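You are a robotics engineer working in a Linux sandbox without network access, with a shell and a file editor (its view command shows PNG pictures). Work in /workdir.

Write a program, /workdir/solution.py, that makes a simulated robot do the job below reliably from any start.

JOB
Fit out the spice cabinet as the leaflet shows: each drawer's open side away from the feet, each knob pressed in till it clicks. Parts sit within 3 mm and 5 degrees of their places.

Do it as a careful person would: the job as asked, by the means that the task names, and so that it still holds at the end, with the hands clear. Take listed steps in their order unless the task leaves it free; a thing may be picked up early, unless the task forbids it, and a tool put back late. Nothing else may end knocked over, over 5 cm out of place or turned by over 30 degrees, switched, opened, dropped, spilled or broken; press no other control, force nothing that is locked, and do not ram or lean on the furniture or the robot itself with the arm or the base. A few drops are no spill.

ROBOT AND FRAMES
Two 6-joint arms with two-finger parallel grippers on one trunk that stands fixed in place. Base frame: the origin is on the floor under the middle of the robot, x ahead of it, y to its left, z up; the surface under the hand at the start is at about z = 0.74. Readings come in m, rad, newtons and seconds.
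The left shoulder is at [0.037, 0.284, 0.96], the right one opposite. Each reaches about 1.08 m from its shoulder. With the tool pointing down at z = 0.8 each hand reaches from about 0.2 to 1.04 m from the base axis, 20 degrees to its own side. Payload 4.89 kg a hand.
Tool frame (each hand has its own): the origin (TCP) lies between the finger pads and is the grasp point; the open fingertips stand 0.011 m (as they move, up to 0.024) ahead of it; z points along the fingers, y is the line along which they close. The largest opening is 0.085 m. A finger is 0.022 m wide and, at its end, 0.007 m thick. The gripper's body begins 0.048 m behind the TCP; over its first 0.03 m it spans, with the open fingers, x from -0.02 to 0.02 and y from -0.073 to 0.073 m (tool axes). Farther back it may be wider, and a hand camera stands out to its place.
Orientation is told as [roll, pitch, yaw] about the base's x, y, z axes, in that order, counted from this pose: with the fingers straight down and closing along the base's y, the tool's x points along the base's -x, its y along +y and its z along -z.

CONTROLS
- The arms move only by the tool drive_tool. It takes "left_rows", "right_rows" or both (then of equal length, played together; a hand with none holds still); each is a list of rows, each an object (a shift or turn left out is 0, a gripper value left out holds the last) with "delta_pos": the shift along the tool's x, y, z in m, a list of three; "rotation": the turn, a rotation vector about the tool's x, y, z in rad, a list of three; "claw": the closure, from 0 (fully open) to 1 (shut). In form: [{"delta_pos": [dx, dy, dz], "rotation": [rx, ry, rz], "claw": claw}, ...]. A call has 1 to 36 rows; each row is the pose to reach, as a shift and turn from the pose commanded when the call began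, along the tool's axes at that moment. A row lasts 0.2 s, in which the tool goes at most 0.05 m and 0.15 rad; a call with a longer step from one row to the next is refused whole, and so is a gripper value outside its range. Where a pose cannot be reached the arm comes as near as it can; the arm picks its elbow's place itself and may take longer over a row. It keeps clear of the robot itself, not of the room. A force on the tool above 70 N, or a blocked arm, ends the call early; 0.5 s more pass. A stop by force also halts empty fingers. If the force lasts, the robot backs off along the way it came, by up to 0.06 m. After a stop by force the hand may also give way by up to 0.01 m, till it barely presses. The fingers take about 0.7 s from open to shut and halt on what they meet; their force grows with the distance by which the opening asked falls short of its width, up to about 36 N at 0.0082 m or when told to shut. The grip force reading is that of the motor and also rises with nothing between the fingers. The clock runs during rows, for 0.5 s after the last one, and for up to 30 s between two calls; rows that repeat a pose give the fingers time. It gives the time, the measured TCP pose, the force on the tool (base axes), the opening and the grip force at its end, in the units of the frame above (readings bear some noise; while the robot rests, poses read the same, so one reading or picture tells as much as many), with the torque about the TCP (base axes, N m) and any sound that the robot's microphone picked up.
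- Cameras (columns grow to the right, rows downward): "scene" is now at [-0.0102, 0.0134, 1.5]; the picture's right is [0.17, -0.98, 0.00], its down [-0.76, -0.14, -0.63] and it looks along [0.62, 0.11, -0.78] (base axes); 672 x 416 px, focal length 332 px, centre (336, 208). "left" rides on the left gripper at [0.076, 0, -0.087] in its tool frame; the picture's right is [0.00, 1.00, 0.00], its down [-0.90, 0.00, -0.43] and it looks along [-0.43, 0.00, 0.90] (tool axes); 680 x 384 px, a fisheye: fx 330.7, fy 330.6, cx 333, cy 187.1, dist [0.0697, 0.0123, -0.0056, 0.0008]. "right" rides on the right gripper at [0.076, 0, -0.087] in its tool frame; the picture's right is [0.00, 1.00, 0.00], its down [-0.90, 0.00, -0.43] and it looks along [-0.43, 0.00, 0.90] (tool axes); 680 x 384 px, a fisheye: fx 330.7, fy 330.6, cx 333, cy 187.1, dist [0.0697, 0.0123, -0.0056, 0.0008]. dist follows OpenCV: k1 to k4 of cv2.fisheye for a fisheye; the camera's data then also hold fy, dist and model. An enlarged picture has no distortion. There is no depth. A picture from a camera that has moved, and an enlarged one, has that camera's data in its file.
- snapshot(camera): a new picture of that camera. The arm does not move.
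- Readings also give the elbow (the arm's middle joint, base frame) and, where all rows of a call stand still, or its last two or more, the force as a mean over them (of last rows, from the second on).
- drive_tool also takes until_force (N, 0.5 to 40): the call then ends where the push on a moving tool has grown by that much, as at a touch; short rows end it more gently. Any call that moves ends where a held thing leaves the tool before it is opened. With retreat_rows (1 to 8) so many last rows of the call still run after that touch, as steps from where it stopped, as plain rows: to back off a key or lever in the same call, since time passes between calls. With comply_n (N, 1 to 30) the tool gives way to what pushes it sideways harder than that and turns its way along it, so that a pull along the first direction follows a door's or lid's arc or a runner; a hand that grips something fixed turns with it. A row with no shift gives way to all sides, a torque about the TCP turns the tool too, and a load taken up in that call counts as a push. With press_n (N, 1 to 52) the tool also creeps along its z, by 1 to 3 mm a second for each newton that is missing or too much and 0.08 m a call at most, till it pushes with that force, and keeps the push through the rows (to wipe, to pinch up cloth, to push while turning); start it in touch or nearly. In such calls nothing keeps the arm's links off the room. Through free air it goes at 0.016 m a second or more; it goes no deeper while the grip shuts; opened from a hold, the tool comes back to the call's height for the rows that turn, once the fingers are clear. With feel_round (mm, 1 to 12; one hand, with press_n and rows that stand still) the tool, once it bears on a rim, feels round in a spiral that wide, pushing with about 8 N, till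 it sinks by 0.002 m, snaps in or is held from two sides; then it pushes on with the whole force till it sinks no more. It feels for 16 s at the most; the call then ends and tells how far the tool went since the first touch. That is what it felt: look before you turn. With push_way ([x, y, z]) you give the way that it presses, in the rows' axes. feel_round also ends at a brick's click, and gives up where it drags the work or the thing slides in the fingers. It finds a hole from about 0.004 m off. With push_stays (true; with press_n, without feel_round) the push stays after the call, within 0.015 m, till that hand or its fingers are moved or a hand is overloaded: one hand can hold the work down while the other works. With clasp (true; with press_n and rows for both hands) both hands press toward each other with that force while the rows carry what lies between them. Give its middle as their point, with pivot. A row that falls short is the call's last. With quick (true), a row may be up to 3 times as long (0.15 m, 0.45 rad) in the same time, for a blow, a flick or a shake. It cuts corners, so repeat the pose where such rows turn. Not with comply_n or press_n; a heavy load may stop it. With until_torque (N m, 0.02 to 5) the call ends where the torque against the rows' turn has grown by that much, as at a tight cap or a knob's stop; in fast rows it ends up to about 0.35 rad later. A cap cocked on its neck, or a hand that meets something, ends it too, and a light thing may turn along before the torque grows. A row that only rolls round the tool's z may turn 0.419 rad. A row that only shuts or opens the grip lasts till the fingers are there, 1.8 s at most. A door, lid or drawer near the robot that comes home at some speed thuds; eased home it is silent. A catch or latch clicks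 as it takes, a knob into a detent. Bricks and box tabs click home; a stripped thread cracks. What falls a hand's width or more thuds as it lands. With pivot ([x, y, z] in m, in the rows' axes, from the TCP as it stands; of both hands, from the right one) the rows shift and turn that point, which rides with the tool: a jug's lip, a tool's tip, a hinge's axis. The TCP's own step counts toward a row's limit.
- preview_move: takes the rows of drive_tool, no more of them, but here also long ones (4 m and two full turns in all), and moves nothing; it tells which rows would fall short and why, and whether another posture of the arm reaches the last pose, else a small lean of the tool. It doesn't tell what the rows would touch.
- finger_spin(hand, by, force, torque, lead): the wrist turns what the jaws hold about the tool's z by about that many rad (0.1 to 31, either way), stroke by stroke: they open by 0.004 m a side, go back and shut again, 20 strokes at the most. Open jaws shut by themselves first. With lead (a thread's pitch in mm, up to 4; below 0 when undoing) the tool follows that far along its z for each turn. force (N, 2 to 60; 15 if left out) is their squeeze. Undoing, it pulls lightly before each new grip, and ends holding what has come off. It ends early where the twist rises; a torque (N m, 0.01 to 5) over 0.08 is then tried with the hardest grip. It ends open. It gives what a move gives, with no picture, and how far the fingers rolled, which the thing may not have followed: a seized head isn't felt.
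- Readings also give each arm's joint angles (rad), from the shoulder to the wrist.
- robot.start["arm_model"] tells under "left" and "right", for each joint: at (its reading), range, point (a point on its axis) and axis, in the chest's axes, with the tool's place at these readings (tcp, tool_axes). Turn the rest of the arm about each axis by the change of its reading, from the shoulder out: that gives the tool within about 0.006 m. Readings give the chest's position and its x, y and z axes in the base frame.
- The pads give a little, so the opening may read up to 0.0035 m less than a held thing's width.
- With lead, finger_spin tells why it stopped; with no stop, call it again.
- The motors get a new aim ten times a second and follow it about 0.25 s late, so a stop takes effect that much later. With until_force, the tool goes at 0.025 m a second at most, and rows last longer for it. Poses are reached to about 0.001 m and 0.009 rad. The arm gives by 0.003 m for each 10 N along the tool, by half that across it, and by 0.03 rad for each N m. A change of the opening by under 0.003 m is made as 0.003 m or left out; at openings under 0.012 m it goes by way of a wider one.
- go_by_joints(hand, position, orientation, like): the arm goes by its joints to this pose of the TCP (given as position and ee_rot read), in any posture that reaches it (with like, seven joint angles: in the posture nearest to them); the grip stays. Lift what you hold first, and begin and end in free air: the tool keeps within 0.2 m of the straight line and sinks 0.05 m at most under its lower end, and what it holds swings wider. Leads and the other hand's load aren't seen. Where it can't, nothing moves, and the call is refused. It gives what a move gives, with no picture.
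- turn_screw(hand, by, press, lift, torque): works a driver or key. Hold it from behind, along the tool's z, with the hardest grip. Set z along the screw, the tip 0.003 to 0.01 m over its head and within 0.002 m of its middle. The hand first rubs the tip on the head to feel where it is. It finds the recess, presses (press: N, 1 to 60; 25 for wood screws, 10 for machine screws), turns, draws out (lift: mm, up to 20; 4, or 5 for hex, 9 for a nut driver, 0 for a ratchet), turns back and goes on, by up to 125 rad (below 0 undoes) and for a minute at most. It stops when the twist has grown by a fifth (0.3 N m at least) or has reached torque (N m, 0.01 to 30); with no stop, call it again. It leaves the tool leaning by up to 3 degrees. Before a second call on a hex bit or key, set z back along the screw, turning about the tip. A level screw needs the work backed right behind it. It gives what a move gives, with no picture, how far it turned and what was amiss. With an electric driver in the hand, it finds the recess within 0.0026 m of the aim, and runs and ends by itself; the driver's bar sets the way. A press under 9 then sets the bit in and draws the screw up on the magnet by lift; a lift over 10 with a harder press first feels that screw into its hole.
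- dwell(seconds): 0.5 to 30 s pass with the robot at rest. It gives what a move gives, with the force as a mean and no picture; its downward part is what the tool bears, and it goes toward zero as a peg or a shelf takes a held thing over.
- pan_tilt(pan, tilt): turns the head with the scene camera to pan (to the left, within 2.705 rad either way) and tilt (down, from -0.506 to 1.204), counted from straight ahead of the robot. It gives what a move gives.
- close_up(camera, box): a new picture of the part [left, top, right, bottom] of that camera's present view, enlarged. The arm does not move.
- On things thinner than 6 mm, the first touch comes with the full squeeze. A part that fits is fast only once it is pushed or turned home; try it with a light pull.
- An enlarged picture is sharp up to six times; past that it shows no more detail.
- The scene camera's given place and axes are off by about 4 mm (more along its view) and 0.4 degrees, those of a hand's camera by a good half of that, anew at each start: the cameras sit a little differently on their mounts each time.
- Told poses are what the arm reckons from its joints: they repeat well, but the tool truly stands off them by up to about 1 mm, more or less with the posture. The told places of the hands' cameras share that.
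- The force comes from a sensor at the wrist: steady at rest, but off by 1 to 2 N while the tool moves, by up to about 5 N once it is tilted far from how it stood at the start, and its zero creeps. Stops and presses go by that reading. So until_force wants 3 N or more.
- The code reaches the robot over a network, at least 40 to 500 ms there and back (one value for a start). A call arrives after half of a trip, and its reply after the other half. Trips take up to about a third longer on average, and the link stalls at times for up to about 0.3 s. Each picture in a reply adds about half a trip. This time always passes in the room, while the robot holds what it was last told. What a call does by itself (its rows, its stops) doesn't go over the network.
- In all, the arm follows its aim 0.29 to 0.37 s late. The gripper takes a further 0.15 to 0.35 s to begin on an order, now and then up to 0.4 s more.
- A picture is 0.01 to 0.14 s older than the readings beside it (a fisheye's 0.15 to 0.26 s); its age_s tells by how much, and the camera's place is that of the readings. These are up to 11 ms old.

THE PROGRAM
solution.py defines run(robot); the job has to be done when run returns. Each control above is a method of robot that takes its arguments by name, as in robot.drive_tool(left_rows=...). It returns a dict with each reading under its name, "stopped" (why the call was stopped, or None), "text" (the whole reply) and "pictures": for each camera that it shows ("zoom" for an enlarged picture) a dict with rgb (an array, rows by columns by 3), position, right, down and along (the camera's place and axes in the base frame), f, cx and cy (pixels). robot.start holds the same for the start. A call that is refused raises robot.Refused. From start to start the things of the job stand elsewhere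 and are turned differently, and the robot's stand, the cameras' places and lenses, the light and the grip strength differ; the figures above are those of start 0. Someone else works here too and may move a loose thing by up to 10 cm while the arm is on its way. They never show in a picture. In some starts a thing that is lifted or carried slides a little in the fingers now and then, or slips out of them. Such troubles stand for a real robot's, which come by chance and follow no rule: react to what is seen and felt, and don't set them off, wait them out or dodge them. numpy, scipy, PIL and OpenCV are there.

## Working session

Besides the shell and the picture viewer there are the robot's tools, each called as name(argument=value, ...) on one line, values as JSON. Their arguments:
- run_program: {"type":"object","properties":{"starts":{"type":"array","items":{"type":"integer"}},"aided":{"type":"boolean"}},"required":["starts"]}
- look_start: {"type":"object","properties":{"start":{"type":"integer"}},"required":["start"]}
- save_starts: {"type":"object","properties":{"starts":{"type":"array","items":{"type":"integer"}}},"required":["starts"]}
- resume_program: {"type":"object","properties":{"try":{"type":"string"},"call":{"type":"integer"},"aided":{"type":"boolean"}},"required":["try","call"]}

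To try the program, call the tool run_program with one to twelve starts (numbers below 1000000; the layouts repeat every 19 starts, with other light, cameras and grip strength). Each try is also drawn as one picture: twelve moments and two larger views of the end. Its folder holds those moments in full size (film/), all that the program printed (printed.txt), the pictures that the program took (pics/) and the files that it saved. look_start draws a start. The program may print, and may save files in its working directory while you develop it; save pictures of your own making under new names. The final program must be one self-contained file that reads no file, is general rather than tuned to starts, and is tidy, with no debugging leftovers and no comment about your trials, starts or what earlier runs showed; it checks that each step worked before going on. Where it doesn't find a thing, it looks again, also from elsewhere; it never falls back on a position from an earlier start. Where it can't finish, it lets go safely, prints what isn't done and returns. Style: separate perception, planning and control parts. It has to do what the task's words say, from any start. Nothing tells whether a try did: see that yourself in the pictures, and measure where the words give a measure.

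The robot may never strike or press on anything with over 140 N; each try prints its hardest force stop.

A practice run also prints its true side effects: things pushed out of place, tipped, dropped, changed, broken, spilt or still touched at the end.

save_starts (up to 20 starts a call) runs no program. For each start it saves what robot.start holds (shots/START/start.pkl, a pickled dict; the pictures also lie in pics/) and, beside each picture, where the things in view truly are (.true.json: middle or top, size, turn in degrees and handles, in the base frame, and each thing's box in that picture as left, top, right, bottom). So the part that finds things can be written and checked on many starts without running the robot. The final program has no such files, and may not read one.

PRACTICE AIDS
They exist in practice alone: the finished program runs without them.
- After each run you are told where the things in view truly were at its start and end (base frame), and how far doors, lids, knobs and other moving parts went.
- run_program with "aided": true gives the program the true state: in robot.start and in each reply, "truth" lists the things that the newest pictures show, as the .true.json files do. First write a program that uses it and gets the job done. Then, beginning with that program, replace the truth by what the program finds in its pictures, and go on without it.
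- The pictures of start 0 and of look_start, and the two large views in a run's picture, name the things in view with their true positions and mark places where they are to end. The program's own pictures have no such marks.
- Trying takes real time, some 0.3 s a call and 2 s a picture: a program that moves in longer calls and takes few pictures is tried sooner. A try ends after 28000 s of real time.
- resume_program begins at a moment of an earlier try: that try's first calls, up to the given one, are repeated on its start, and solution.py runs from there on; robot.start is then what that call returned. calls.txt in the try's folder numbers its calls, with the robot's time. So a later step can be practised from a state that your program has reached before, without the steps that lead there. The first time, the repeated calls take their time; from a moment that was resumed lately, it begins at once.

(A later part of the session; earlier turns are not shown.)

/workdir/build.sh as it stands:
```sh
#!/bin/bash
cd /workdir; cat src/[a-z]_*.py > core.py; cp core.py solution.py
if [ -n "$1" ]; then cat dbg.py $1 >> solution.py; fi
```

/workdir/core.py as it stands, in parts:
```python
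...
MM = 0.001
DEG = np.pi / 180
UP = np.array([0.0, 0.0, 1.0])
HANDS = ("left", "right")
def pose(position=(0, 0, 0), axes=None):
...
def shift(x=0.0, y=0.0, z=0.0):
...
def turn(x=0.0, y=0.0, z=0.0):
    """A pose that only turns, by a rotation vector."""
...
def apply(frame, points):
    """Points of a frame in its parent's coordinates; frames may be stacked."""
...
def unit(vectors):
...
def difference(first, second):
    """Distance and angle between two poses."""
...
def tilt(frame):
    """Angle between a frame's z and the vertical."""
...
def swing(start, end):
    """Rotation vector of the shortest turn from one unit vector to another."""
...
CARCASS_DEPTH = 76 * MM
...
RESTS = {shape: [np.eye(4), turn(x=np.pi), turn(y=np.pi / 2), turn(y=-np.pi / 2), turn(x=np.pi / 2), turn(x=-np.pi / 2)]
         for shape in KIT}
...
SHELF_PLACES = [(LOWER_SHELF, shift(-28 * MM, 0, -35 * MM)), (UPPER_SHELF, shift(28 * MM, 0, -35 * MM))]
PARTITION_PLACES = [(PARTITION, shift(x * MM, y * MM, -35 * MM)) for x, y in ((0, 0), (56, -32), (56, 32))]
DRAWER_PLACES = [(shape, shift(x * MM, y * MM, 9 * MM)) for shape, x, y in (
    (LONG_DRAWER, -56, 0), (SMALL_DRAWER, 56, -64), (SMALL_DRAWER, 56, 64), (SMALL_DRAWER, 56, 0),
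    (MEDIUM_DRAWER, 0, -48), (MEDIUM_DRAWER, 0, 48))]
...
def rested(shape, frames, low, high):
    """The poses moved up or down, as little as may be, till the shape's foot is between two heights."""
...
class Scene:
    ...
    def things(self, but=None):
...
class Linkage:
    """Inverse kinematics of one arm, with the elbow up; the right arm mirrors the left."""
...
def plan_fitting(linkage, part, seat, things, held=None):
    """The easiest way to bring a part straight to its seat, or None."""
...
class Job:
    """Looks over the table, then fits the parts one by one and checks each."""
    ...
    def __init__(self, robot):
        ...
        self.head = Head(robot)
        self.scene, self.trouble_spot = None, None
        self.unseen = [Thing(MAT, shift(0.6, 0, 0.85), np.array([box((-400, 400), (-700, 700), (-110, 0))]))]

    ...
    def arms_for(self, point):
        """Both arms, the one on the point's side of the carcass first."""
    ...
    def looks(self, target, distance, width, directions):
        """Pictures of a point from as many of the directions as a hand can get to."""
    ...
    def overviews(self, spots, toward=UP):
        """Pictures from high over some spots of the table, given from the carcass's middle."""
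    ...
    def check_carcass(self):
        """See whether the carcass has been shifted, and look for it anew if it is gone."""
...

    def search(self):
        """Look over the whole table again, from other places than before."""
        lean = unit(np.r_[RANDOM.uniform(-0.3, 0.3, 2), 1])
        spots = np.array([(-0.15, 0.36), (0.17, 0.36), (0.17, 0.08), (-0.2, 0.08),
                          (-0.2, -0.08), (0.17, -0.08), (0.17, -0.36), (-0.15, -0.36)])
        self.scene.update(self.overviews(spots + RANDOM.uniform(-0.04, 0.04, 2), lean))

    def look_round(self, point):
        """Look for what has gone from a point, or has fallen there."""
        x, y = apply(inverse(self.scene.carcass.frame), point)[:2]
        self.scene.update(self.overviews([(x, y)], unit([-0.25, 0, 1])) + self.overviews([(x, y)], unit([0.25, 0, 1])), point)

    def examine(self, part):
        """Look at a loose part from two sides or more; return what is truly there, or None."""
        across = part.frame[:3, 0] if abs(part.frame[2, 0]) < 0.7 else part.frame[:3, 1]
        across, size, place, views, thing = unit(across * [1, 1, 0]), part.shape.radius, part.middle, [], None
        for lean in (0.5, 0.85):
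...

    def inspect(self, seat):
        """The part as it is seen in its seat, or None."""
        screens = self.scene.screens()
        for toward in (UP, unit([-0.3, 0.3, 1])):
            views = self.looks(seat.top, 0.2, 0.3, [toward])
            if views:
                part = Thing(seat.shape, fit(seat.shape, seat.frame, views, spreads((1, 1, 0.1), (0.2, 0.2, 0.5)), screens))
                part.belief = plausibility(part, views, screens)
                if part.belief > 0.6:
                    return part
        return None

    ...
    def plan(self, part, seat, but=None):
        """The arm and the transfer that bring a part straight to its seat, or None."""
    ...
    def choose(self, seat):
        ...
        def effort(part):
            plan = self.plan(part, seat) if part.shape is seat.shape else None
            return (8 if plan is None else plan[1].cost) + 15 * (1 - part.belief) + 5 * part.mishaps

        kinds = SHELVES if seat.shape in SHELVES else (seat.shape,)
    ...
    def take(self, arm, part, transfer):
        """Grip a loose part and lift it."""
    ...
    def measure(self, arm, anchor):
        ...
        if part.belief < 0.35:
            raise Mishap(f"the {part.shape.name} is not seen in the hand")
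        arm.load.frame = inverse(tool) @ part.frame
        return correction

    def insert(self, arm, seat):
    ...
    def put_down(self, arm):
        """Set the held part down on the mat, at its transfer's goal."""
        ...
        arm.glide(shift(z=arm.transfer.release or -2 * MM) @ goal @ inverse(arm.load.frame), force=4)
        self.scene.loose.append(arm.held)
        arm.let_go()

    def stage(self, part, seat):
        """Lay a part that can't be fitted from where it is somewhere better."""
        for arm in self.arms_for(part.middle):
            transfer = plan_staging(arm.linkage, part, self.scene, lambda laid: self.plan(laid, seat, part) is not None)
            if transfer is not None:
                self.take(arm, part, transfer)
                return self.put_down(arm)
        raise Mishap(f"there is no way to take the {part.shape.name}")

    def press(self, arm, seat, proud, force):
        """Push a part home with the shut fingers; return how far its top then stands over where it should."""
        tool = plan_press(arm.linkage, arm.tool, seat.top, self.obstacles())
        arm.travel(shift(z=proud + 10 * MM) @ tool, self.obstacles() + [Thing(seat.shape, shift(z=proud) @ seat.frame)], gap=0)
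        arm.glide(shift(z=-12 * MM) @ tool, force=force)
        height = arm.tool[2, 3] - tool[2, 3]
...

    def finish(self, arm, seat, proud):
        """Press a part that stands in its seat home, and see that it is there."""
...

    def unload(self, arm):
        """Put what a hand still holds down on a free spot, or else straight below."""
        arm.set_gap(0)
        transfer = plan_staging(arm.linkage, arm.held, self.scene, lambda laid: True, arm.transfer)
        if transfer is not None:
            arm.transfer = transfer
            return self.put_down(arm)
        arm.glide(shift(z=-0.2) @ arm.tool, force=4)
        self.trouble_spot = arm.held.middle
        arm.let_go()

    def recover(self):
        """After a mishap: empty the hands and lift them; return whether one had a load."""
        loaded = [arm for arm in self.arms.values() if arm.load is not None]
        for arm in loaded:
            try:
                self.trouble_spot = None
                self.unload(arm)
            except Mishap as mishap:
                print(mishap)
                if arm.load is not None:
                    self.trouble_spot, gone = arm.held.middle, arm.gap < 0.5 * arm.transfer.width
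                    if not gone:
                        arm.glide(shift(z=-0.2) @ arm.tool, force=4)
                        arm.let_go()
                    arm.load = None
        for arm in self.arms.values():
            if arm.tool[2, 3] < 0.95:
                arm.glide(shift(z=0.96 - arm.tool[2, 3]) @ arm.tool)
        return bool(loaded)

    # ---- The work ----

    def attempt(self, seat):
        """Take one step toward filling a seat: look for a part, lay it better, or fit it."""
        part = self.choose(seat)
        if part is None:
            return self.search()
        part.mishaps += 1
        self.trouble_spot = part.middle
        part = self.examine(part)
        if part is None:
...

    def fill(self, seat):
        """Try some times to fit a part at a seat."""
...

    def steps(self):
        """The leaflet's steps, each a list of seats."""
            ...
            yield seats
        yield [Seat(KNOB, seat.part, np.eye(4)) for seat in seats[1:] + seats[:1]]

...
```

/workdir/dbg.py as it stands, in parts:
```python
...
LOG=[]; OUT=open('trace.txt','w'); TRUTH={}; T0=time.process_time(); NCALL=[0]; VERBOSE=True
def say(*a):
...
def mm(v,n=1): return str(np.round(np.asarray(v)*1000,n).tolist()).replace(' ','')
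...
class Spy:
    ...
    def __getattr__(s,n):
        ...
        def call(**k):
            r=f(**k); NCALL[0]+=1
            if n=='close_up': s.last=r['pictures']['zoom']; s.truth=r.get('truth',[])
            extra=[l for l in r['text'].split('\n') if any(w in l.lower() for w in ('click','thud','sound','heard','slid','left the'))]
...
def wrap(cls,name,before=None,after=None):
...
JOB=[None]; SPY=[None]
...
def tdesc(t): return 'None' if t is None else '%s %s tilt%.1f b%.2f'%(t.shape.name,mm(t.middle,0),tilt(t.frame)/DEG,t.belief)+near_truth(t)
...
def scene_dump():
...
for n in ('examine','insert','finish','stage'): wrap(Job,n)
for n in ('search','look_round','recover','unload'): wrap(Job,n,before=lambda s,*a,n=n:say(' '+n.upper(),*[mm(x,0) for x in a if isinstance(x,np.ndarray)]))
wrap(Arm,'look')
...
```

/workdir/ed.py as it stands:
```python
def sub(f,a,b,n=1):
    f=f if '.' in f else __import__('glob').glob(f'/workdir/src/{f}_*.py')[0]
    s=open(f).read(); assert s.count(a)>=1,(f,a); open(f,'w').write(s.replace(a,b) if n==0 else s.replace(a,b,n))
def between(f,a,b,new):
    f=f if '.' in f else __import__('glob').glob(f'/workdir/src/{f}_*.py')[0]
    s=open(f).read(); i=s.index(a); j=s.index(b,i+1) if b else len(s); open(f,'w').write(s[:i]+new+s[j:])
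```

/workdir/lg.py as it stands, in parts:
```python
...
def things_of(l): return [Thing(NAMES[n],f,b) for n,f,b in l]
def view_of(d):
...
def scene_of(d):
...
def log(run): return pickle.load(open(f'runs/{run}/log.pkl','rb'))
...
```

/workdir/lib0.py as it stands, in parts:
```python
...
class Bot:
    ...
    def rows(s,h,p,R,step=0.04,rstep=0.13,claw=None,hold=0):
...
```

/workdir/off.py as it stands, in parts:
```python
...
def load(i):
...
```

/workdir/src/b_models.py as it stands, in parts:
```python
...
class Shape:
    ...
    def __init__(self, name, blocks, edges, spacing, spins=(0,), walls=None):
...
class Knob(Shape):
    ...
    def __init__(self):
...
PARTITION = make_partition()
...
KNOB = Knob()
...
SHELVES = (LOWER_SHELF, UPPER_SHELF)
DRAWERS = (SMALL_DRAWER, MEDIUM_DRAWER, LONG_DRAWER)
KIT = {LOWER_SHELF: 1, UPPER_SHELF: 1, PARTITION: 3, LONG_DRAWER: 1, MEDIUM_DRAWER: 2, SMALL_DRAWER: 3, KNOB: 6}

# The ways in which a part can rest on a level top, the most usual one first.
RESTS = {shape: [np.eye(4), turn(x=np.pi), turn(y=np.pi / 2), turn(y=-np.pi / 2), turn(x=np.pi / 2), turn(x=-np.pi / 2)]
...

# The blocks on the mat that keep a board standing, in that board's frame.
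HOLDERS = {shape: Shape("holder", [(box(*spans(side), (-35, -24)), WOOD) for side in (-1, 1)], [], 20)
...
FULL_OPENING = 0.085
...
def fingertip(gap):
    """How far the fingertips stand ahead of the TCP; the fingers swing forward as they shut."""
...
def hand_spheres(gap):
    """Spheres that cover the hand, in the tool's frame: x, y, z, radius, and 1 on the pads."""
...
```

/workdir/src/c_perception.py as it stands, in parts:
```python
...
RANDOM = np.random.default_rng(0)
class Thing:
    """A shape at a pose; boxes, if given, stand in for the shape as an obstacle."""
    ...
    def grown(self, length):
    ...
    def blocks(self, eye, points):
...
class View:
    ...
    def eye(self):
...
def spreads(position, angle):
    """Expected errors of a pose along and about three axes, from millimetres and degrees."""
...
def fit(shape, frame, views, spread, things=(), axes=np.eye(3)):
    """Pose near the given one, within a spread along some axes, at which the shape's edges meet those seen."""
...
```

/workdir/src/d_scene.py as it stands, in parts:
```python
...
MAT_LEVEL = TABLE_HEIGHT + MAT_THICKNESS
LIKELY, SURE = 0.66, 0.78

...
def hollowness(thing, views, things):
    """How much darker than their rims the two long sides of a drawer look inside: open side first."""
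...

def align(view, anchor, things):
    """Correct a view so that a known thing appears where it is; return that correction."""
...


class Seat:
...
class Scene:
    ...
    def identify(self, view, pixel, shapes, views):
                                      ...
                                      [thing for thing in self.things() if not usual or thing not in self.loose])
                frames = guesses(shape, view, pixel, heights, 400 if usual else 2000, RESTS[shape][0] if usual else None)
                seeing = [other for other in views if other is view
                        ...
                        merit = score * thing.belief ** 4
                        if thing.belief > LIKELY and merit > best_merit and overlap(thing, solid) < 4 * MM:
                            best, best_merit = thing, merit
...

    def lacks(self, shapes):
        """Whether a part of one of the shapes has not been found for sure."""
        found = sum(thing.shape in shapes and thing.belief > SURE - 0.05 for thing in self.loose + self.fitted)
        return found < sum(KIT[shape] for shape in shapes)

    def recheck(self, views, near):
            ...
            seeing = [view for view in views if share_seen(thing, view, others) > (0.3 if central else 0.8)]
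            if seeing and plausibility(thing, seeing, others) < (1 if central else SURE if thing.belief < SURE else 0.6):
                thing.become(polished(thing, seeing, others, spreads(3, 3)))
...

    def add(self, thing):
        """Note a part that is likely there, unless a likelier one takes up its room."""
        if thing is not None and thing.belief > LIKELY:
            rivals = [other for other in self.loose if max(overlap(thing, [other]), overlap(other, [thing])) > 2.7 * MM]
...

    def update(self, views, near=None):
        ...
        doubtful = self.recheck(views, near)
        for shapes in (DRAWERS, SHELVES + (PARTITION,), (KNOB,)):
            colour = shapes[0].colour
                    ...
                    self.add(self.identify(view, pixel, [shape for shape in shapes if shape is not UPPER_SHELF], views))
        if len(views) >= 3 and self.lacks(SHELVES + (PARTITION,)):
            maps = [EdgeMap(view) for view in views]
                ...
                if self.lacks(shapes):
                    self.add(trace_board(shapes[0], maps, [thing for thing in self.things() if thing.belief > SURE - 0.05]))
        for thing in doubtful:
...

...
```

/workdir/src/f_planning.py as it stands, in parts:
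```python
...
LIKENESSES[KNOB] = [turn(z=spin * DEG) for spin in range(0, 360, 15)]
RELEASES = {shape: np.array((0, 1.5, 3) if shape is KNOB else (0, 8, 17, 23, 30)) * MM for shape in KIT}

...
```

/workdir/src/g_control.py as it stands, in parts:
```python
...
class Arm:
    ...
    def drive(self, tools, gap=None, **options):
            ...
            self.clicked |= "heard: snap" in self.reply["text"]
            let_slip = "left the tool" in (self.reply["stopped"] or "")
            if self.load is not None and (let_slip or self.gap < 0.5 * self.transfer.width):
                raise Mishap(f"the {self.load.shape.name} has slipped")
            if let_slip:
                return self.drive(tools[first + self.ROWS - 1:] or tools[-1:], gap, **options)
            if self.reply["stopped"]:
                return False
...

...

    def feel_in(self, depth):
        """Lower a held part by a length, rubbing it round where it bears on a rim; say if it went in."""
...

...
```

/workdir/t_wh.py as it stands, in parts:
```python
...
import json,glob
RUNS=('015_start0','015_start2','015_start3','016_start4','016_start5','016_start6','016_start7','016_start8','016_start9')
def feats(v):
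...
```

```bash
cd /workdir; export OMP_NUM_THREADS=1; python - <<'E'
from ed import *
sub('g','''            let_slip = "left the tool" in (self.reply["stopped"] or "")
            if self.load is not None and (let_slip or self.gap < 0.5 * self.transfer.width):
                raise Mishap(f"the {self.load.shape.name} has slipped")
            if let_slip:
                return self.drive(tools[first + self.ROWS - 1:] or tools[-1:], gap, **options)
''','''            if self.load is not None and ("left the tool" in self.reply["text"] or self.gap < 0.5 * self.transfer.width):
                raise Mishap(f"the {self.load.shape.name} has slipped")
''')
sub('h','''        self.scene, self.trouble_spot = None, None
''','''        self.scene, self.trouble_spot, self.tried = None, None, []
''')
between('h','    def search(','    def examine','''    def search(self):
        """Look over the whole table again, from other places than before."""
        lean = unit(np.r_[RANDOM.uniform(-0.3, 0.3, 2), 1])
        spots = np.array([(-0.15, 0.36), (0.17, 0.36), (0.17, 0.08), (-0.2, 0.08),
                          (-0.2, -0.08), (0.17, -0.08), (0.17, -0.36), (-0.15, -0.36)])
        self.scene.update(self.overviews(spots + RANDOM.uniform(-0.04, 0.04, 2), lean))
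        if self.scene.lacks(BOARDS):
            self.look_round(self.scene.carcass.middle + (0, RANDOM.uniform(-0.15, 0.15), 0))

    def look_round(self, point):
        """Look for what has gone from a point, or has fallen there."""
        point, first = np.r_[point[:2], MAT_LEVEL + 0.03], RANDOM.uniform(0, np.pi / 2)
        directions = [apply(turn(z=first + quarter * np.pi / 2) @ turn(y=0.3), UP) for quarter in range(4)]
        self.scene.update(self.looks(point, 0.36, 0.44, directions), point)

''')
sub('h','''        for toward in (UP, unit([-0.3, 0.3, 1])):
            views = self.looks(seat.top, 0.2, 0.3, [toward])
            if views:
                part = Thing(seat.shape, fit(seat.shape, seat.frame, views, spreads((1, 1, 0.1), (0.2, 0.2, 0.5)), screens))
                part.belief = plausibility(part, views, screens)
                if part.belief > 0.6:
''','''        for toward in (UP, unit([-0.3, 0.3, 1])):
            views = self.looks(seat.top, 0.2, 0.3, [toward])
            if views:
                part = Thing(seat.shape, fit(seat.shape, seat.frame, views, spreads((1, 1, 0.1), (0.2, 0.2, 0.5)), screens))
                part.belief = plausibility(part, views, screens)
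                if part.belief > LIKELY:
''')
sub('h','''            return (8 if plan is None else plan[1].cost) + 15 * (1 - part.belief) + 5 * part.mishaps
''','''            tries = sum(np.linalg.norm(place - part.middle) < 0.025 for place in self.tried)
            in_the_way = self.scene.carcass.grown(0.02).blocks(part.middle + 0.2 * UP, part.middle - 0.2 * UP)
            return (8 if plan is None else plan[1].cost) + 15 * (1 - part.belief) + 5 * tries - 12 * in_the_way
''')
sub('h','''            raise Mishap(f"the {part.shape.name} is not seen in the hand")
''','''            raise Mishap(f"the {part.shape.name} is not seen in the hand")
        if is_reversed(part, [far], self.scene.screens()):
            raise Mishap(f"the {part.shape.name} in the hand does not face as it should")
''')
sub('d','''def align(''','''def is_reversed(part, views, things):
    """Whether the side of a part that is meant for the feet shows the wrong grooves, or is open."""
    if part.shape in DRAWERS:
        return (hollowness(part, views, things)[1] or 0) > 0.35
    return best_match(part, views, things) is not part


def align(''')
sub('d','''        if len(views) >= 3 and self.lacks(SHELVES + (PARTITION,)):''','''        if len(views) >= 3 and self.lacks(BOARDS):''')
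sub('d','for shapes in (DRAWERS, SHELVES + (PARTITION,), (KNOB,)):','for shapes in (DRAWERS, BOARDS, (KNOB,)):')
sub('b','''DRAWERS = (''','''BOARDS = SHELVES + (PARTITION,)
DRAWERS = (''')
between('h','    def stage(','    def press(','''    def stage(self, part, seat):
        """Lay a part that can't be fitted from where it is so that it can, or else where there is more room."""
        for useful, arm in itertools.product((lambda laid: self.plan(laid, seat, part) is not None, lambda laid: True),
                                             self.arms_for(part.middle)):
            transfer = plan_staging(arm.linkage, part, self.scene, useful)
            if transfer is not None:
                self.take(arm, part, transfer)
                return self.put_down(arm)
        raise Mishap(f"there is no way to take the {part.shape.name}")

''')
sub('h','''[Thing(seat.shape, shift(z=proud) @ seat.frame)], gap=0)
''','''[Thing(seat.shape, shift(z=proud) @ seat.frame)])
        arm.set_gap(0)
''')
between('h','    def unload(','    # ---- The work','''    def unload(self, arm):
        """Put what a hand still holds down on a free spot, or else straight below."""
        load, self.trouble_spot, arm.load = arm.load, arm.held.middle, None
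        arm.set_gap(0)
        if arm.gap > 0.5 * arm.transfer.width:
            arm.load = load
            transfer = plan_staging(arm.linkage, arm.held, self.scene, lambda laid: True, arm.transfer)
            if transfer is not None:
                arm.transfer = transfer
                return self.put_down(arm)
        if arm.gap > 2 * MM:
            arm.lower()

    def recover(self):
        """After a mishap: empty the hands and lift them."""
        for arm in self.arms.values():
            if arm.load is not None:
                try:
                    self.unload(arm)
                except Mishap as mishap:
                    print(mishap)
                    if arm.load is not None:
                        self.trouble_spot = arm.held.middle
                        arm.lower()
            if arm.tool[2, 3] < 0.95:
                arm.glide(shift(z=0.96 - arm.tool[2, 3]) @ arm.tool)

    def take_stock(self, seat):
        """After a mishap: see whether the part has dropped into its seat, or else where it is."""
        self.check_carcass()
        known = any(np.linalg.norm(part.middle - seat.top) < 0.05 for part in self.scene.loose)
        if np.linalg.norm((self.trouble_spot - seat.top)[:2]) < 0.03 and not known and self.inspect(seat):
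            self.finish(self.arms_for(seat.top)[0], seat, 5 * MM)
        else:
            self.look_round(self.trouble_spot)

''')
sub('g','''    def feel_in(''','''    def lower(self):
        """Take whatever may be between the fingers straight down till it touches, and let go."""
        self.load = None
        if self.gap > 2 * MM:
            self.glide(shift(z=MAT_LEVEL - self.tool[2, 3]) @ self.tool, force=4)
            self.let_go()

    def feel_in(''')
sub('h','''        if arm.gap > 2 * MM:
            arm.lower()
''','''        arm.lower()
''')
sub('h','''        self.scene.loose.append(arm.held)
        arm.let_go()
''','''        self.scene.loose.append(arm.held)
        self.trouble_spot = arm.held.middle
        arm.let_go()
''')
sub('h','''        part.mishaps += 1
        self.trouble_spot = part.middle
''','''        self.tried.append(part.middle)
        self.trouble_spot, part.shape = part.middle, seat.shape
''')
between('h','    def fill(','    def steps','''    def works(self, step, seat):
        """Take a step; if it goes wrong, make things safe and return False."""
        try:
            step(seat)
            return True
        except (Mishap, self.robot.Refused) as mishap:
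            print(mishap)
            self.recover()
            return False

    def fill(self, seat):
        """Try some times to fit a part at a seat."""
        for _ in range(self.TRIES):
            self.trouble_spot = seat.top
            if seat.part is None and not self.works(self.attempt, seat):
                self.works(self.take_stock, seat)

''')
sub('h','for seat in seats[1:] + seats[:1]]','for seat in seats]')
s=open('dbg.py').read()
s=s.replace("for n in ('search','look_round','recover','unload')","for n in ('search','look_round','recover','unload','take_stock')")
s=s.replace('''            r=f(**k); NCALL[0]+=1
''','''            if n=='drive_tool' and DROP.get('row') is not None: r=dropping(f,k)
            else: r=f(**k); NCALL[0]+=1
''')
s+='''
DROP={'row':None,'p':0,'done':{},'kinds':None,'rng':np.random.default_rng(1),'most':1}
def dropping(f,k):
    hand='left' if 'left_rows' in k else 'right'; rows=k[hand+'_rows']; a=JOB[0].arms[hand]
    if DROP['row']>=len(rows):
        DROP['row']-=len(rows); NCALL[0]+=1; return f(**k)
    i=DROP['row']; DROP['row']=None; rows=[dict(r) for r in rows[:i+2]]
    rows[i]['claw']=max(0,1-(a.gap+0.012)/0.085)
    f(**{hand+'_rows':rows}); r=dict(f(**{hand+'_rows':[{'claw':1.0}]})); NCALL[0]+=2
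    r['stopped']='TEST the held thing left the tool'; r['text']+='\\n'+r['stopped']
    return r
_plan_route=plan_route
def plan_route(linkage,start,goal,gap,things,load=None):
    route=_plan_route(linkage,start,goal,gap,things,load)
    if load is not None and route is not None:
        key=DROP.get('seat')
        if DROP['p'] and DROP['done'].get(key,0)<DROP['most'] and (DROP['kinds'] is None or load.shape in DROP['kinds']):
            DROP['done'][key]=DROP['done'].get(key,0)+1
            if DROP['rng'].random()<DROP['p']: DROP['row']=int(DROP['rng'].integers(len(route))); say('   will drop at row',DROP['row'],'of',len(route))
    return route
wrap(Job,'fill',before=lambda s,seat:DROP.__setitem__('seat',id(seat)))
wrap(G,'trace_board',before=lambda *a:time.process_time(),after=lambda r,c,*a:say('   traced %.0fs'%(time.process_time()-c),tdesc(r)))
def truth_after(r,c,s,p):
    for x in SPY[0].truth:
        if 'tilt' in x and 'knob' not in x['name'] or 'knob' in x['name'] and DROP.get('knobs'):
            q=np.array(x['centre'])
            if np.linalg.norm((q-p)[:2])<0.25 and not any(np.linalg.norm(t.middle-q)<0.006 for t in s.scene.loose+s.scene.fitted) and any(w in x['name'] for w in ('shelf','partition','drawer','knob')): say('   UNKNOWN',x['name'],mm(q,0),'tilt',x['tilt'],'yaw',x['yaw'])
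    LOG.append(dict(tag='truth',n=NCALL[0],views=[],things=[],scene=scene_dump(),truth=SPY[0].truth))
wrap(Job,'look_round',after=truth_after)
wrap(Job,'steps',after=lambda r,c,s:0)
'''
open('dbg.py','w').write(s)
open('x6.py','w').write('''
DROP['p']=1
_steps=Job.steps
Job.steps=lambda s:itertools.islice(_steps(s),2)
wrap(Job,'get_bearings',after=lambda r,c,s:DROP.__setitem__('rng',np.random.default_rng(int(abs(s.scene.carcass.frame[1,3])*1e6))))
''')
E
./build.sh x0.py; python -c "import core"; cat > t_rev.py <<'E'
from lg import *
RUNS=('015_start2','015_start3','016_start5','016_start7','016_start8','016_start9')
for run in RUNS:
    o=[];i=[]
    for e in log(run):
        if e['tag']=='in_hand' and len(e['views'])==2 and 'drawer' in e['things'][0][0]:
            t=things_of(e['things'])[0]; S=scene_of(e['scene']); o.append(hollowness(t,[view_of(e['views'][1])],S.screens())[1])
        if e['tag']=='refine' and 'drawer' in e['things'][0][0]:
            t=things_of(e['things'])[0]; S=scene_of(e['scene']); i.append([None if x is None else round(float(x),2) for x in hollowness(t,[view_of(d) for d in e['views']],[x for x in S.screens() if difference(x.frame,t.frame)[0]>0.003])])
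    print(run,[None if x is None else round(float(x),2) for x in o],str(i).replace(' ',''))
E
python t_rev.py
```

```text
015_start2 [-0.02, -0.01, -0.01, -0.01, -0.1, -0.1, -0.09] [[0.51,None],[0.7,0.02],[0.75,-0.01],[0.41,-0.03],[0.76,-0.01],[0.69,-0.09],[0.16,-0.08],[0.31,-0.09]]
015_start3 [] []
016_start5 [-0.0, -0.01, -0.0, -0.09, -0.08] [[0.72,0.09],[0.66,-0.02],[0.81,-0.02],[0.72,-0.01],[0.67,-0.08],[0.72,-0.1],[0.66,-0.1]]
016_start7 [-0.03, -0.01, -0.01, -0.0, -0.1, -0.09] [[0.44,0.13],[0.4,0.0],[0.67,-0.01],[0.84,-0.02],[0.77,-0.07],[0.73,-0.1]]
016_start8 [-0.01, -0.01, -0.0, -0.0, -0.0, -0.09, -0.09] [[0.7,0.04],[0.63,-0.04],[0.31,-0.0],[0.9,-0.01],[0.68,-0.08],[0.68,-0.08]]
016_start9 [-0.02, 0.0, -0.01, -0.08, -0.08] [[0.36,0.02],[0.25,-0.02],[0.6,-0.02],[None,-0.29],[None,-0.03],[None,0.01],[0.64,-0.06],[0.65,-0.08]]
```

```bash
cd /workdir; export OMP_NUM_THREADS=1; python - <<'E'
from ed import *
sub('d','[1] or 0) > 0.35','[1] or 0) > 0.2')
E
./build.sh x6.py; ls shots | tr '\n' ' '; ls shots/4 shots/4/pics; cat > t_sv.py <<'E'
from lg import *
import json,glob,core
def truth(start):
    T=[]
    for f in glob.glob(f'shots/{start}/pics/*.true.json'):
        for x in json.load(open(f)):
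            if not any(y['name']==x['name'] and np.allclose(y['centre'],x['centre'],atol=0.003) for y in T): T.append(x)
    return T
for run in sys.argv[1:]:
    L=log(run); e=L[0]; V=[view_of(d) for d in e['views']]; S=scene_of(e['scene']); t0=time.process_time()
    old=things_of(L[1]['things']); S.update(V)
    T=[x for x in truth(int(run.split('start')[1])%19) if any(w in x['name'] for w in ('shelf','partition','drawer','knob'))]
    out=[]
    for t in S.loose:
        x=min(T,key=lambda x:np.linalg.norm(x['centre']-t.middle)); d=np.linalg.norm(x['centre']-t.middle)
        bad=d>0.004 or x['name'][:3]!=t.shape.name[:3] and t.shape is not KNOB or abs((tilt(t.frame)/DEG-x['tilt']+90)%180-90)>12
        out.append('%s%.2f%s'%(t.shape.name[0],t.belief,'(!%s %.0f t%.0f/%.0f)'%(x['name'][:3],d*1000,tilt(t.frame)/DEG,x['tilt']) if bad else ''))
    print(run,'%.0fs'%(time.process_time()-t0),len(old),len(S.loose),' '.join(out),flush=True)
E
(python t_sv.py 015_start0 015_start2 015_start3 016_start4 > tmp/a.txt 2>&1 &  python t_sv.py 016_start5 016_start6 016_start7 016_start8 016_start9 > tmp/b.txt 2>&1; wait); cat tmp/a.txt tmp/b.txt
```

```text
0 1 10 11 12 13 14 15 16 17 18 2 3 4 5 6 7 8 9 shots/4:
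pics
start.pkl

shots/4/pics:
000_left.json
000_left.png
000_left.true.json
000_right.json
000_right.png
000_right.true.json
000_scene.json
000_scene.png
000_scene.true.json
Traceback (most recent call last):
  File "/workdir/t_sv.py", line 12, in <module>
    T=[x for x in truth(int(run.split('start')[1])%19) if any(w in x['name'] for w in ('shelf','partition','drawer','knob'))]
                  ~~~~~^^^^^^^^^^^^^^^^^^^^^^^^^^^^^^^
  File "/workdir/t_sv.py", line 7, in truth
    if not any(y['name']==x['name'] and np.allclose(y['centre'],x['centre'],atol=0.003) for y in T): T.append(x)
           ~~~^^^^^^^^^^^^^^^^^^^^^^^^^^^^^^^^^^^^^^^^^^^^^^^^^^^^^^^^^^^^^^^^^^^^^^^^^^^^^^^^^^^^^
  File "/workdir/t_sv.py", line 7, in <genexpr>
    if not any(y['name']==x['name'] and np.allclose(y['centre'],x['centre'],atol=0.003) for y in T): T.append(x)
               ~^^^^^^^^
TypeError: string indices must be integers, not 'str'
Traceback (most recent call last):
  File "/workdir/t_sv.py", line 12, in <module>
    T=[x for x in truth(int(run.split('start')[1])%19) if any(w in x['name'] for w in ('shelf','partition','drawer','knob'))]
                  ~~~~~^^^^^^^^^^^^^^^^^^^^^^^^^^^^^^^
  File "/workdir/t_sv.py", line 7, in truth
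    if not any(y['name']==x['name'] and np.allclose(y['centre'],x['centre'],atol=0.003) for y in T): T.append(x)
           ~~~^^^^^^^^^^^^^^^^^^^^^^^^^^^^^^^^^^^^^^^^^^^^^^^^^^^^^^^^^^^^^^^^^^^^^^^^^^^^^^^^^^^^^
  File "/workdir/t_sv.py", line 7, in <genexpr>
    if not any(y['name']==x['name'] and np.allclose(y['centre'],x['centre'],atol=0.003) for y in T): T.append(x)
               ~^^^^^^^^
TypeError: string indices must be integers, not 'str'
```

```bash
cd /workdir; export OMP_NUM_THREADS=1; python -c "
import json; d=json.load(open('shots/4/pics/000_scene.true.json')); print({k:(v[:1] if isinstance(v,list) else v) for k,v in d.items()})"
```

```text
{'time_s': 0.0, 'things': [{'name': 'three-groove shelf', 'centre': [0.735, -0.275, 0.784], 'size': [0.193, 0.01, 0.07], 'yaw': -90.0, 'tilt': 0, 'foot_top_z': [0.749, 0.819], 'box': [418, 165, 482, 182]}]}
```

```bash
cd /workdir; export OMP_NUM_THREADS=1; sed -i "s/for x in json.load(open(f)):/for x in json.load(open(f))['things']:/" t_sv.py; (python t_sv.py 015_start0 015_start2 015_start3 016_start4 > tmp/a.txt 2>&1 &  python t_sv.py 016_start5 016_start6 016_start7 016_start8 016_start9 > tmp/b.txt 2>&1; wait); cat tmp/a.txt tmp/b.txt
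```

```text
015_start0 79s 16 16 l0.99 m0.89 m0.76 s0.78 s0.84 s0.84 p0.67 o0.78 o0.85(!thr 2 t2/0) p0.73(!par 6 t2/0) p0.70 k0.66(!peg 9 t19/93) k0.67(!peg 5 t13/93) k0.68 k0.86(!peg 6 t91/93) k0.89(!thr 103 t72/0)
015_start2 38s 17 17 l0.98 m0.92 s0.88 s0.85 s0.86 m0.80 o0.96 p0.81 o0.96(!thr 1 t0/0) p0.85 p0.78 k0.83 k0.78 k0.90 k0.87(!par 129 t93/0) k0.82 k0.81
015_start3 41s 17 17 l0.97 m0.83 m0.88 s0.82 s0.82 s0.86 p0.83 o0.89 p0.89 o0.85(!thr 2 t1/0) p0.89 k0.91 k0.85 k0.74 k0.87 k0.83 k0.84(!thr 79 t98/0)
016_start4 57s 15 17 l0.96 m0.87 m0.84 s0.83 s0.76(!sma 4 t0/0) s0.73(!sma 11 t2/15) p0.69(!par 5 t0/0) o0.78 p0.75(!par 6 t1/0) o0.85(!thr 3 t2/0) p0.69 k0.69 k0.72(!peg 96 t72/93) k0.66 k0.74 k0.69 k0.84
016_start5 37s 16 17 l0.91 s0.84 m0.88 m0.88 s0.94 s0.96 o0.90 p0.73 p0.79(!par 4 t179/0) t0.85 p0.72 k0.70 k0.77 k0.93 k0.72 k0.74 k0.85(!peg 127 t90/93)
016_start6 65s 17 17 m0.97(!med 4 t5/0) m0.85 s0.95 s0.88(!sma 4 t2/0) s0.87 l0.91 o0.93(!thr 4 t1/0) p0.67 o0.87 p0.84 p0.79 k0.72 k0.69(!peg 5 t94/93) k0.82 k0.86(!par 71 t91/0) k0.86(!peg 8 t91/93) k0.80
016_start7 54s 17 18 l0.91(!lon 5 t6/0) m0.78 m0.87 s0.80 s0.86(!sma 13 t1/0) s0.84 p0.71 o0.85 p0.72(!par 8 t1/0) o0.87(!thr 3 t2/0) p0.71 k0.67(!peg 7 t15/93) k0.68 k0.72 k0.86 k0.67 k0.84(!par 113 t96/0) p0.69
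016_start8 72s 16 14 s0.85 l0.76 m0.78 m0.83 s0.85 s0.82(!sma 14 t1/0) p0.66 o0.78 p0.75(!par 5 t2/0) o0.82(!thr 2 t1/0) p0.69 k0.75(!peg 3 t15/0) k0.75 k0.87
016_start9 65s 16 16 s0.81 l0.98 m0.85 m0.79 s0.81 s0.78(!sma 8 t88/88) o0.88 p0.68 p0.69 o0.89(!thr 3 t1/0) p0.66 k0.72(!peg 95 t76/93) k0.79(!peg 4 t58/93) k0.86 k0.93 k0.78
```

```bash
cd /workdir; export OMP_NUM_THREADS=1; python - <<'E'
from ed import *
sub('d','LIKELY, SURE = 0.66, 0.78','POSSIBLE, LIKELY, SURE = 0.57, 0.67, 0.78')
sub('d','if thing.belief > LIKELY and merit','if thing.belief > POSSIBLE and merit')
sub('d','thing.shape in shapes and thing.belief > SURE - 0.05','thing.shape in shapes and thing.belief > LIKELY')
sub('d','if thing is not None and thing.belief > LIKELY:','if thing is not None and thing.belief > POSSIBLE:')
sub('d','''"""Note a part that is likely there, unless''','''"""Note a part that may well be there, unless''')
sub('d','if thing.belief > SURE - 0.05]))','if thing.belief > LIKELY]))')
sub('d','SURE if thing.belief < SURE else 0.6)','SURE if thing.belief < SURE else POSSIBLE)')
E
./build.sh x6.py; cat > t_pl.py <<'E'
from lg import *
import core
L=log('016_start8'); S=scene_of(L[2]['scene']); st=pickle.load(open('shots/8/start.pkl','rb')); K={h:Linkage(h,st) for h in HANDS}
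C=S.carcass; rng=np.random.default_rng(int(sys.argv[1]))
def plan(part,seat,but):
    ps=[p for p in (plan_fitting(K[h],part,seat,S.things(but)) for h in HANDS) if p]
    return min(ps,key=lambda p:p.cost,default=None)
allp=SHELF_PLACES+PARTITION_PLACES+DRAWER_PLACES
loose=list(S.loose)
for idx in eval(sys.argv[2]):
    shape,place=allp[idx]; S.fitted=[Thing(s,C.frame@p) for s,p in allp[:idx]]
    S.loose=[t for t in loose if t.shape is KNOB]
    for k,rest in enumerate(RESTS[shape]):
        if shape in BOARDS and k in (0,1,3,5) or shape in DRAWERS and k in (0,5): continue
        spot=apply(C.frame,(rng.uniform(0.02,0.08),rng.uniform(0.22,0.3),-CARCASS_DEPTH))
        f=rested(shape,(pose(spot)@turn(z=rng.uniform(-3,3))@rest@pose(-shape.middle))[None],spot[2],spot[2])[0]
        part=Thing(shape,f); S.loose.append(part); t0=time.process_time(); seat=C.frame@place
        d=lambda t,p:'c%.1f w%.0f pick%.0f place%.0f rel%.0f'%(t.cost,t.width*1000,180-tilt(p.frame@t.grip)/DEG,180-tilt(t.goal@t.grip)/DEG,t.release*1000)
        p=plan(part,seat,part)
        if p: r='direct '+d(p,part)
        else:
            r='NONE'
            for h in HANDS:
                p=plan_staging(K[h],part,S,lambda laid:plan(laid,seat,part) is not None)
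                if p: laid=Thing(shape,p.goal); r='stage '+d(p,part)+' up%s'%np.round(p.goal[2,:3]).astype(int).tolist()+' then '+d(plan(laid,seat,part),laid); break
        print(shape.name,idx,'rest',k,r,'%.0fs'%(time.process_time()-t0),flush=True); S.loose.remove(part)
E
(timeout 500 python t_pl.py 1 "[0,1,2,3,4,7]" > tmp/a.txt 2>&1 & timeout 500 python t_pl.py 2 "[5,9,10]" > tmp/b.txt 2>&1; wait); cat tmp/a.txt tmp/b.txt
```

```text
one-groove shelf 0 rest 2 NONE 1s
one-groove shelf 0 rest 4 direct c8.6 w10 pick60 place30 rel23 0s
three-groove shelf 1 rest 2 NONE 1s
three-groove shelf 1 rest 4 direct c8.3 w10 pick60 place30 rel23 0s
partition 2 rest 2 direct c2.8 w6 pick45 place45 rel17 0s
partition 2 rest 4 NONE 1s
partition 3 rest 2 direct c2.6 w6 pick60 place30 rel8 0s
partition 3 rest 4 NONE 2s
partition 4 rest 2 direct c3.1 w6 pick45 place45 rel23 0s
partition 4 rest 4 NONE 2s
small drawer 7 rest 1 stage c3.9 w45 pick45 place45 rel0 up[0, 1, 0] then c3.1 w51 pick45 place45 rel23 0s
small drawer 7 rest 2 direct c3.4 w60 pick45 place45 rel23 0s
small drawer 7 rest 3 direct c4.8 w60 pick60 place30 rel23 0s
small drawer 7 rest 4 direct c3.1 w51 pick45 place45 rel23 0s
small drawer 5 rest 1 stage c3.9 w45 pick45 place45 rel0 up[0, 1, 0] then c3.2 w51 pick45 place45 rel23 0s
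small drawer 5 rest 2 direct c3.1 w60 pick45 place45 rel17 0s
small drawer 5 rest 3 stage c2.2 w60 pick45 place45 rel0 up[0, 0, 1] then c1.0 w60 pick0 place0 rel8 0s
small drawer 5 rest 4 direct c3.1 w51 pick45 place45 rel23 0s
medium drawer 9 rest 1 stage c3.9 w45 pick45 place45 rel0 up[0, 1, 0] then c3.1 w51 pick45 place45 rel23 0s
medium drawer 9 rest 2 stage c7.5 w77 pick60 place30 rel0 up[0, 1, 0] then c3.1 w51 pick45 place45 rel23 0s
medium drawer 9 rest 3 stage c6.9 w77 pick45 place45 rel0 up[0, 1, 0] then c3.2 w51 pick45 place45 rel23 0s
medium drawer 9 rest 4 direct c3.1 w51 pick45 place45 rel23 0s
long drawer 10 rest 1 stage c3.9 w45 pick45 place45 rel0 up[0, 1, 0] then c3.8 w51 pick45 place45 rel23 0s
long drawer 10 rest 2 stage c7.9 w77 pick60 place30 rel0 up[0, -1, 0] then c3.3 w51 pick60 place30 rel23 0s
long drawer 10 rest 3 stage c7.1 w77 pick30 place60 rel0 up[0, 1, 0] then c3.4 w51 pick45 place45 rel23 0s
long drawer 10 rest 4 direct c3.1 w51 pick45 place45 rel23 0s
```

```bash
cd /workdir; export OMP_NUM_THREADS=1; python - <<'E'
from ed import *
between('f','    def __init__(self, shape, width, pinches','        spheres = hand_spheres(self.width)','''    def __init__(self, shape, width, pinches, beyond, offsets=(0,), through=None):
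        """Each pinch is a point, a closing axis and a cost. The fingertips reach `beyond` that point:
        along the fingers, or with their leading corner along the axis `through` a board."""
        self.width = width * MM
        self.opening = min(FULL_OPENING, self.width + (7 if shape is KNOB else 11) * MM)
        frames, costs = [], []
        for (point, axis, cost), side, angle, offset in itertools.product(pinches, (1, -1), range(0, 360, 15), offsets):
            axes = turn(*swing(np.eye(3)[1], side * unit(axis))) @ turn(y=angle * DEG)
            across, _, along = (0, 0, 0) if through is None else through @ axes[:3, :3]
            corner = np.array([10.5 * np.sign(across * along) * min(1, 3 * abs(across)), 0, 0]) * MM
            reach = beyond * MM * (axes[:3, 2] if through is None else np.sign(along) * through)
            frames.append(pose(np.array(point) * MM + reach) @ axes @ pose(-corner)
                          @ shift(offset * MM, 0, -fingertip(self.width)))
            costs.append(cost + 0.05 * abs(offset))
''')
between('f','    if shape in SHELVES:\n        return [Grips','    half = shape.boxes','''    if shape in SHELVES:
        return [Grips(shape, 10, [((0, along, high), x, abs(along) / 15 + 2 * (abs(high) > 17))
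                                  for along in (0, -25, 25, -50, 50, -75, 75) for high in (-17, 17, -27, 27)], 14),
                Grips(shape, 70, [((0, along, 0), z, 3 + abs(along) / 50) for along in (0, -40, 40, -75, 75)], 4, through=x)]
    if shape is PARTITION:
        return [Grips(shape, 6, [((0, 0, -20), y, 0), ((0, 0, 20), y, 0), ((-12, 0, 0), y, 2), ((12, 0, 0), y, 2)], 12),
                Grips(shape, 51.2, [((0, 0, high), x, 3) for high in (-24, 0, 24)], 2.3, through=y),
                Grips(shape, 70, [((along, 0, 0), z, 4) for along in (-15, 0, 15)], 2.3, through=y)]
''')
E
./build.sh x6.py; (timeout 500 python t_pl.py 1 "[0,1,2,3,4]" > tmp/a.txt 2>&1 & timeout 500 python t_pl.py 2 "[0,1,2,3,4]" > tmp/b.txt 2>&1; wait); cat tmp/a.txt tmp/b.txt
```

```text
one-groove shelf 0 rest 2 stage c5.5 w70 pick45 place45 rel0 up[0, -1, 0] then c4.1 w10 pick60 place30 rel0 0s
one-groove shelf 0 rest 4 direct c4.1 w10 pick60 place30 rel0 0s
three-groove shelf 1 rest 2 stage c5.5 w70 pick45 place45 rel0 up[0, 1, 0] then c4.9 w10 pick60 place30 rel0 0s
three-groove shelf 1 rest 4 direct c4.1 w10 pick60 place30 rel0 0s
partition 2 rest 2 direct c2.8 w6 pick45 place45 rel17 0s
partition 2 rest 4 direct c7.5 w51 pick60 place30 rel30 0s
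partition 3 rest 2 direct c2.6 w6 pick60 place30 rel8 0s
partition 3 rest 4 stage c5.8 w51 pick45 place45 rel0 up[0, 0, -1] then c0.0 w6 pick0 place0 rel0 0s
partition 4 rest 2 direct c3.1 w6 pick45 place45 rel23 0s
partition 4 rest 4 stage c5.8 w51 pick45 place45 rel0 up[0, 0, 1] then c0.0 w6 pick0 place0 rel0 0s
one-groove shelf 0 rest 2 stage c5.5 w70 pick45 place45 rel0 up[0, -1, 0] then c4.9 w10 pick60 place30 rel0 0s
one-groove shelf 0 rest 4 direct c4.8 w10 pick60 place30 rel0 0s
three-groove shelf 1 rest 2 stage c5.5 w70 pick45 place45 rel0 up[0, -1, 0] then c4.9 w10 pick60 place30 rel0 0s
three-groove shelf 1 rest 4 direct c4.3 w10 pick60 place30 rel0 0s
partition 2 rest 2 direct c2.6 w6 pick60 place30 rel8 0s
partition 2 rest 4 direct c7.5 w51 pick60 place30 rel30 0s
partition 3 rest 2 direct c3.0 w6 pick45 place45 rel17 0s
partition 3 rest 4 stage c5.8 w51 pick45 place45 rel0 up[0, 0, 1] then c0.0 w6 pick0 place0 rel0 0s
partition 4 rest 2 direct c3.1 w6 pick45 place45 rel23 0s
partition 4 rest 4 stage c5.8 w51 pick45 place45 rel0 up[0, 0, 1] then c0.0 w6 pick0 place0 rel0 0s
```

```bash
cd /workdir; export OMP_NUM_THREADS=1; python - <<'E'
from ed import *
between('b','# The ways in which a part can rest','# The blocks on the mat','''# How each part usually rests on a level top, and the ways in which it can be laid there, the best one first.
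USUAL = {shape: turn(y=93 * DEG) if shape is KNOB else np.eye(4) for shape in KIT}
RESTS = {shape: [np.eye(4), turn(x=np.pi / 2), turn(x=-np.pi / 2), turn(y=np.pi / 2), turn(y=-np.pi / 2), turn(x=np.pi)]
         for shape in KIT}
RESTS[PARTITION] = [turn(x=np.pi / 2), turn(y=np.pi / 2), np.eye(4)]
RESTS[KNOB] = [USUAL[KNOB], np.eye(4), turn(y=np.pi)]

''')
sub('d','RESTS[shape][0] if usual','USUAL[shape] if usual')
sub('f','(0, 8, 17, 23, 30))','(0, 8, 17, 23, 30, 37, 44))')
E
./build.sh x6.py; sed -i 's/for k,rest in enumerate(RESTS\[shape\])/for k,rest in enumerate(RESTS[LONG_DRAWER])/; s/if shape in BOARDS and k in (0,1,3,5) or shape in DRAWERS and k in (0,5): continue/if k in (0,2) or shape in BOARDS and k>3: continue/' t_pl.py; (timeout 500 python t_pl.py 1 "[2,3,4]" > tmp/a.txt 2>&1 & timeout 500 python t_pl.py 2 "[2,3,4]" > tmp/b.txt 2>&1; wait); cat tmp/a.txt tmp/b.txt
```

```text
partition 2 rest 1 direct c7.5 w51 pick60 place30 rel30 0s
partition 2 rest 3 direct c2.6 w6 pick60 place30 rel8 0s
partition 3 rest 1 direct c8.0 w51 pick45 place45 rel44 0s
partition 3 rest 3 direct c2.6 w6 pick60 place30 rel8 0s
partition 4 rest 1 direct c7.9 w51 pick60 place30 rel37 0s
partition 4 rest 3 direct c2.6 w6 pick60 place30 rel8 0s
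partition 2 rest 1 direct c7.6 w51 pick45 place45 rel30 0s
partition 2 rest 3 direct c2.6 w6 pick60 place30 rel8 0s
partition 3 rest 1 direct c8.0 w51 pick45 place45 rel44 0s
partition 3 rest 3 direct c2.6 w6 pick60 place30 rel8 0s
partition 4 rest 1 direct c7.9 w51 pick60 place30 rel37 0s
partition 4 rest 3 direct c2.6 w6 pick60 place30 rel8 0s
```

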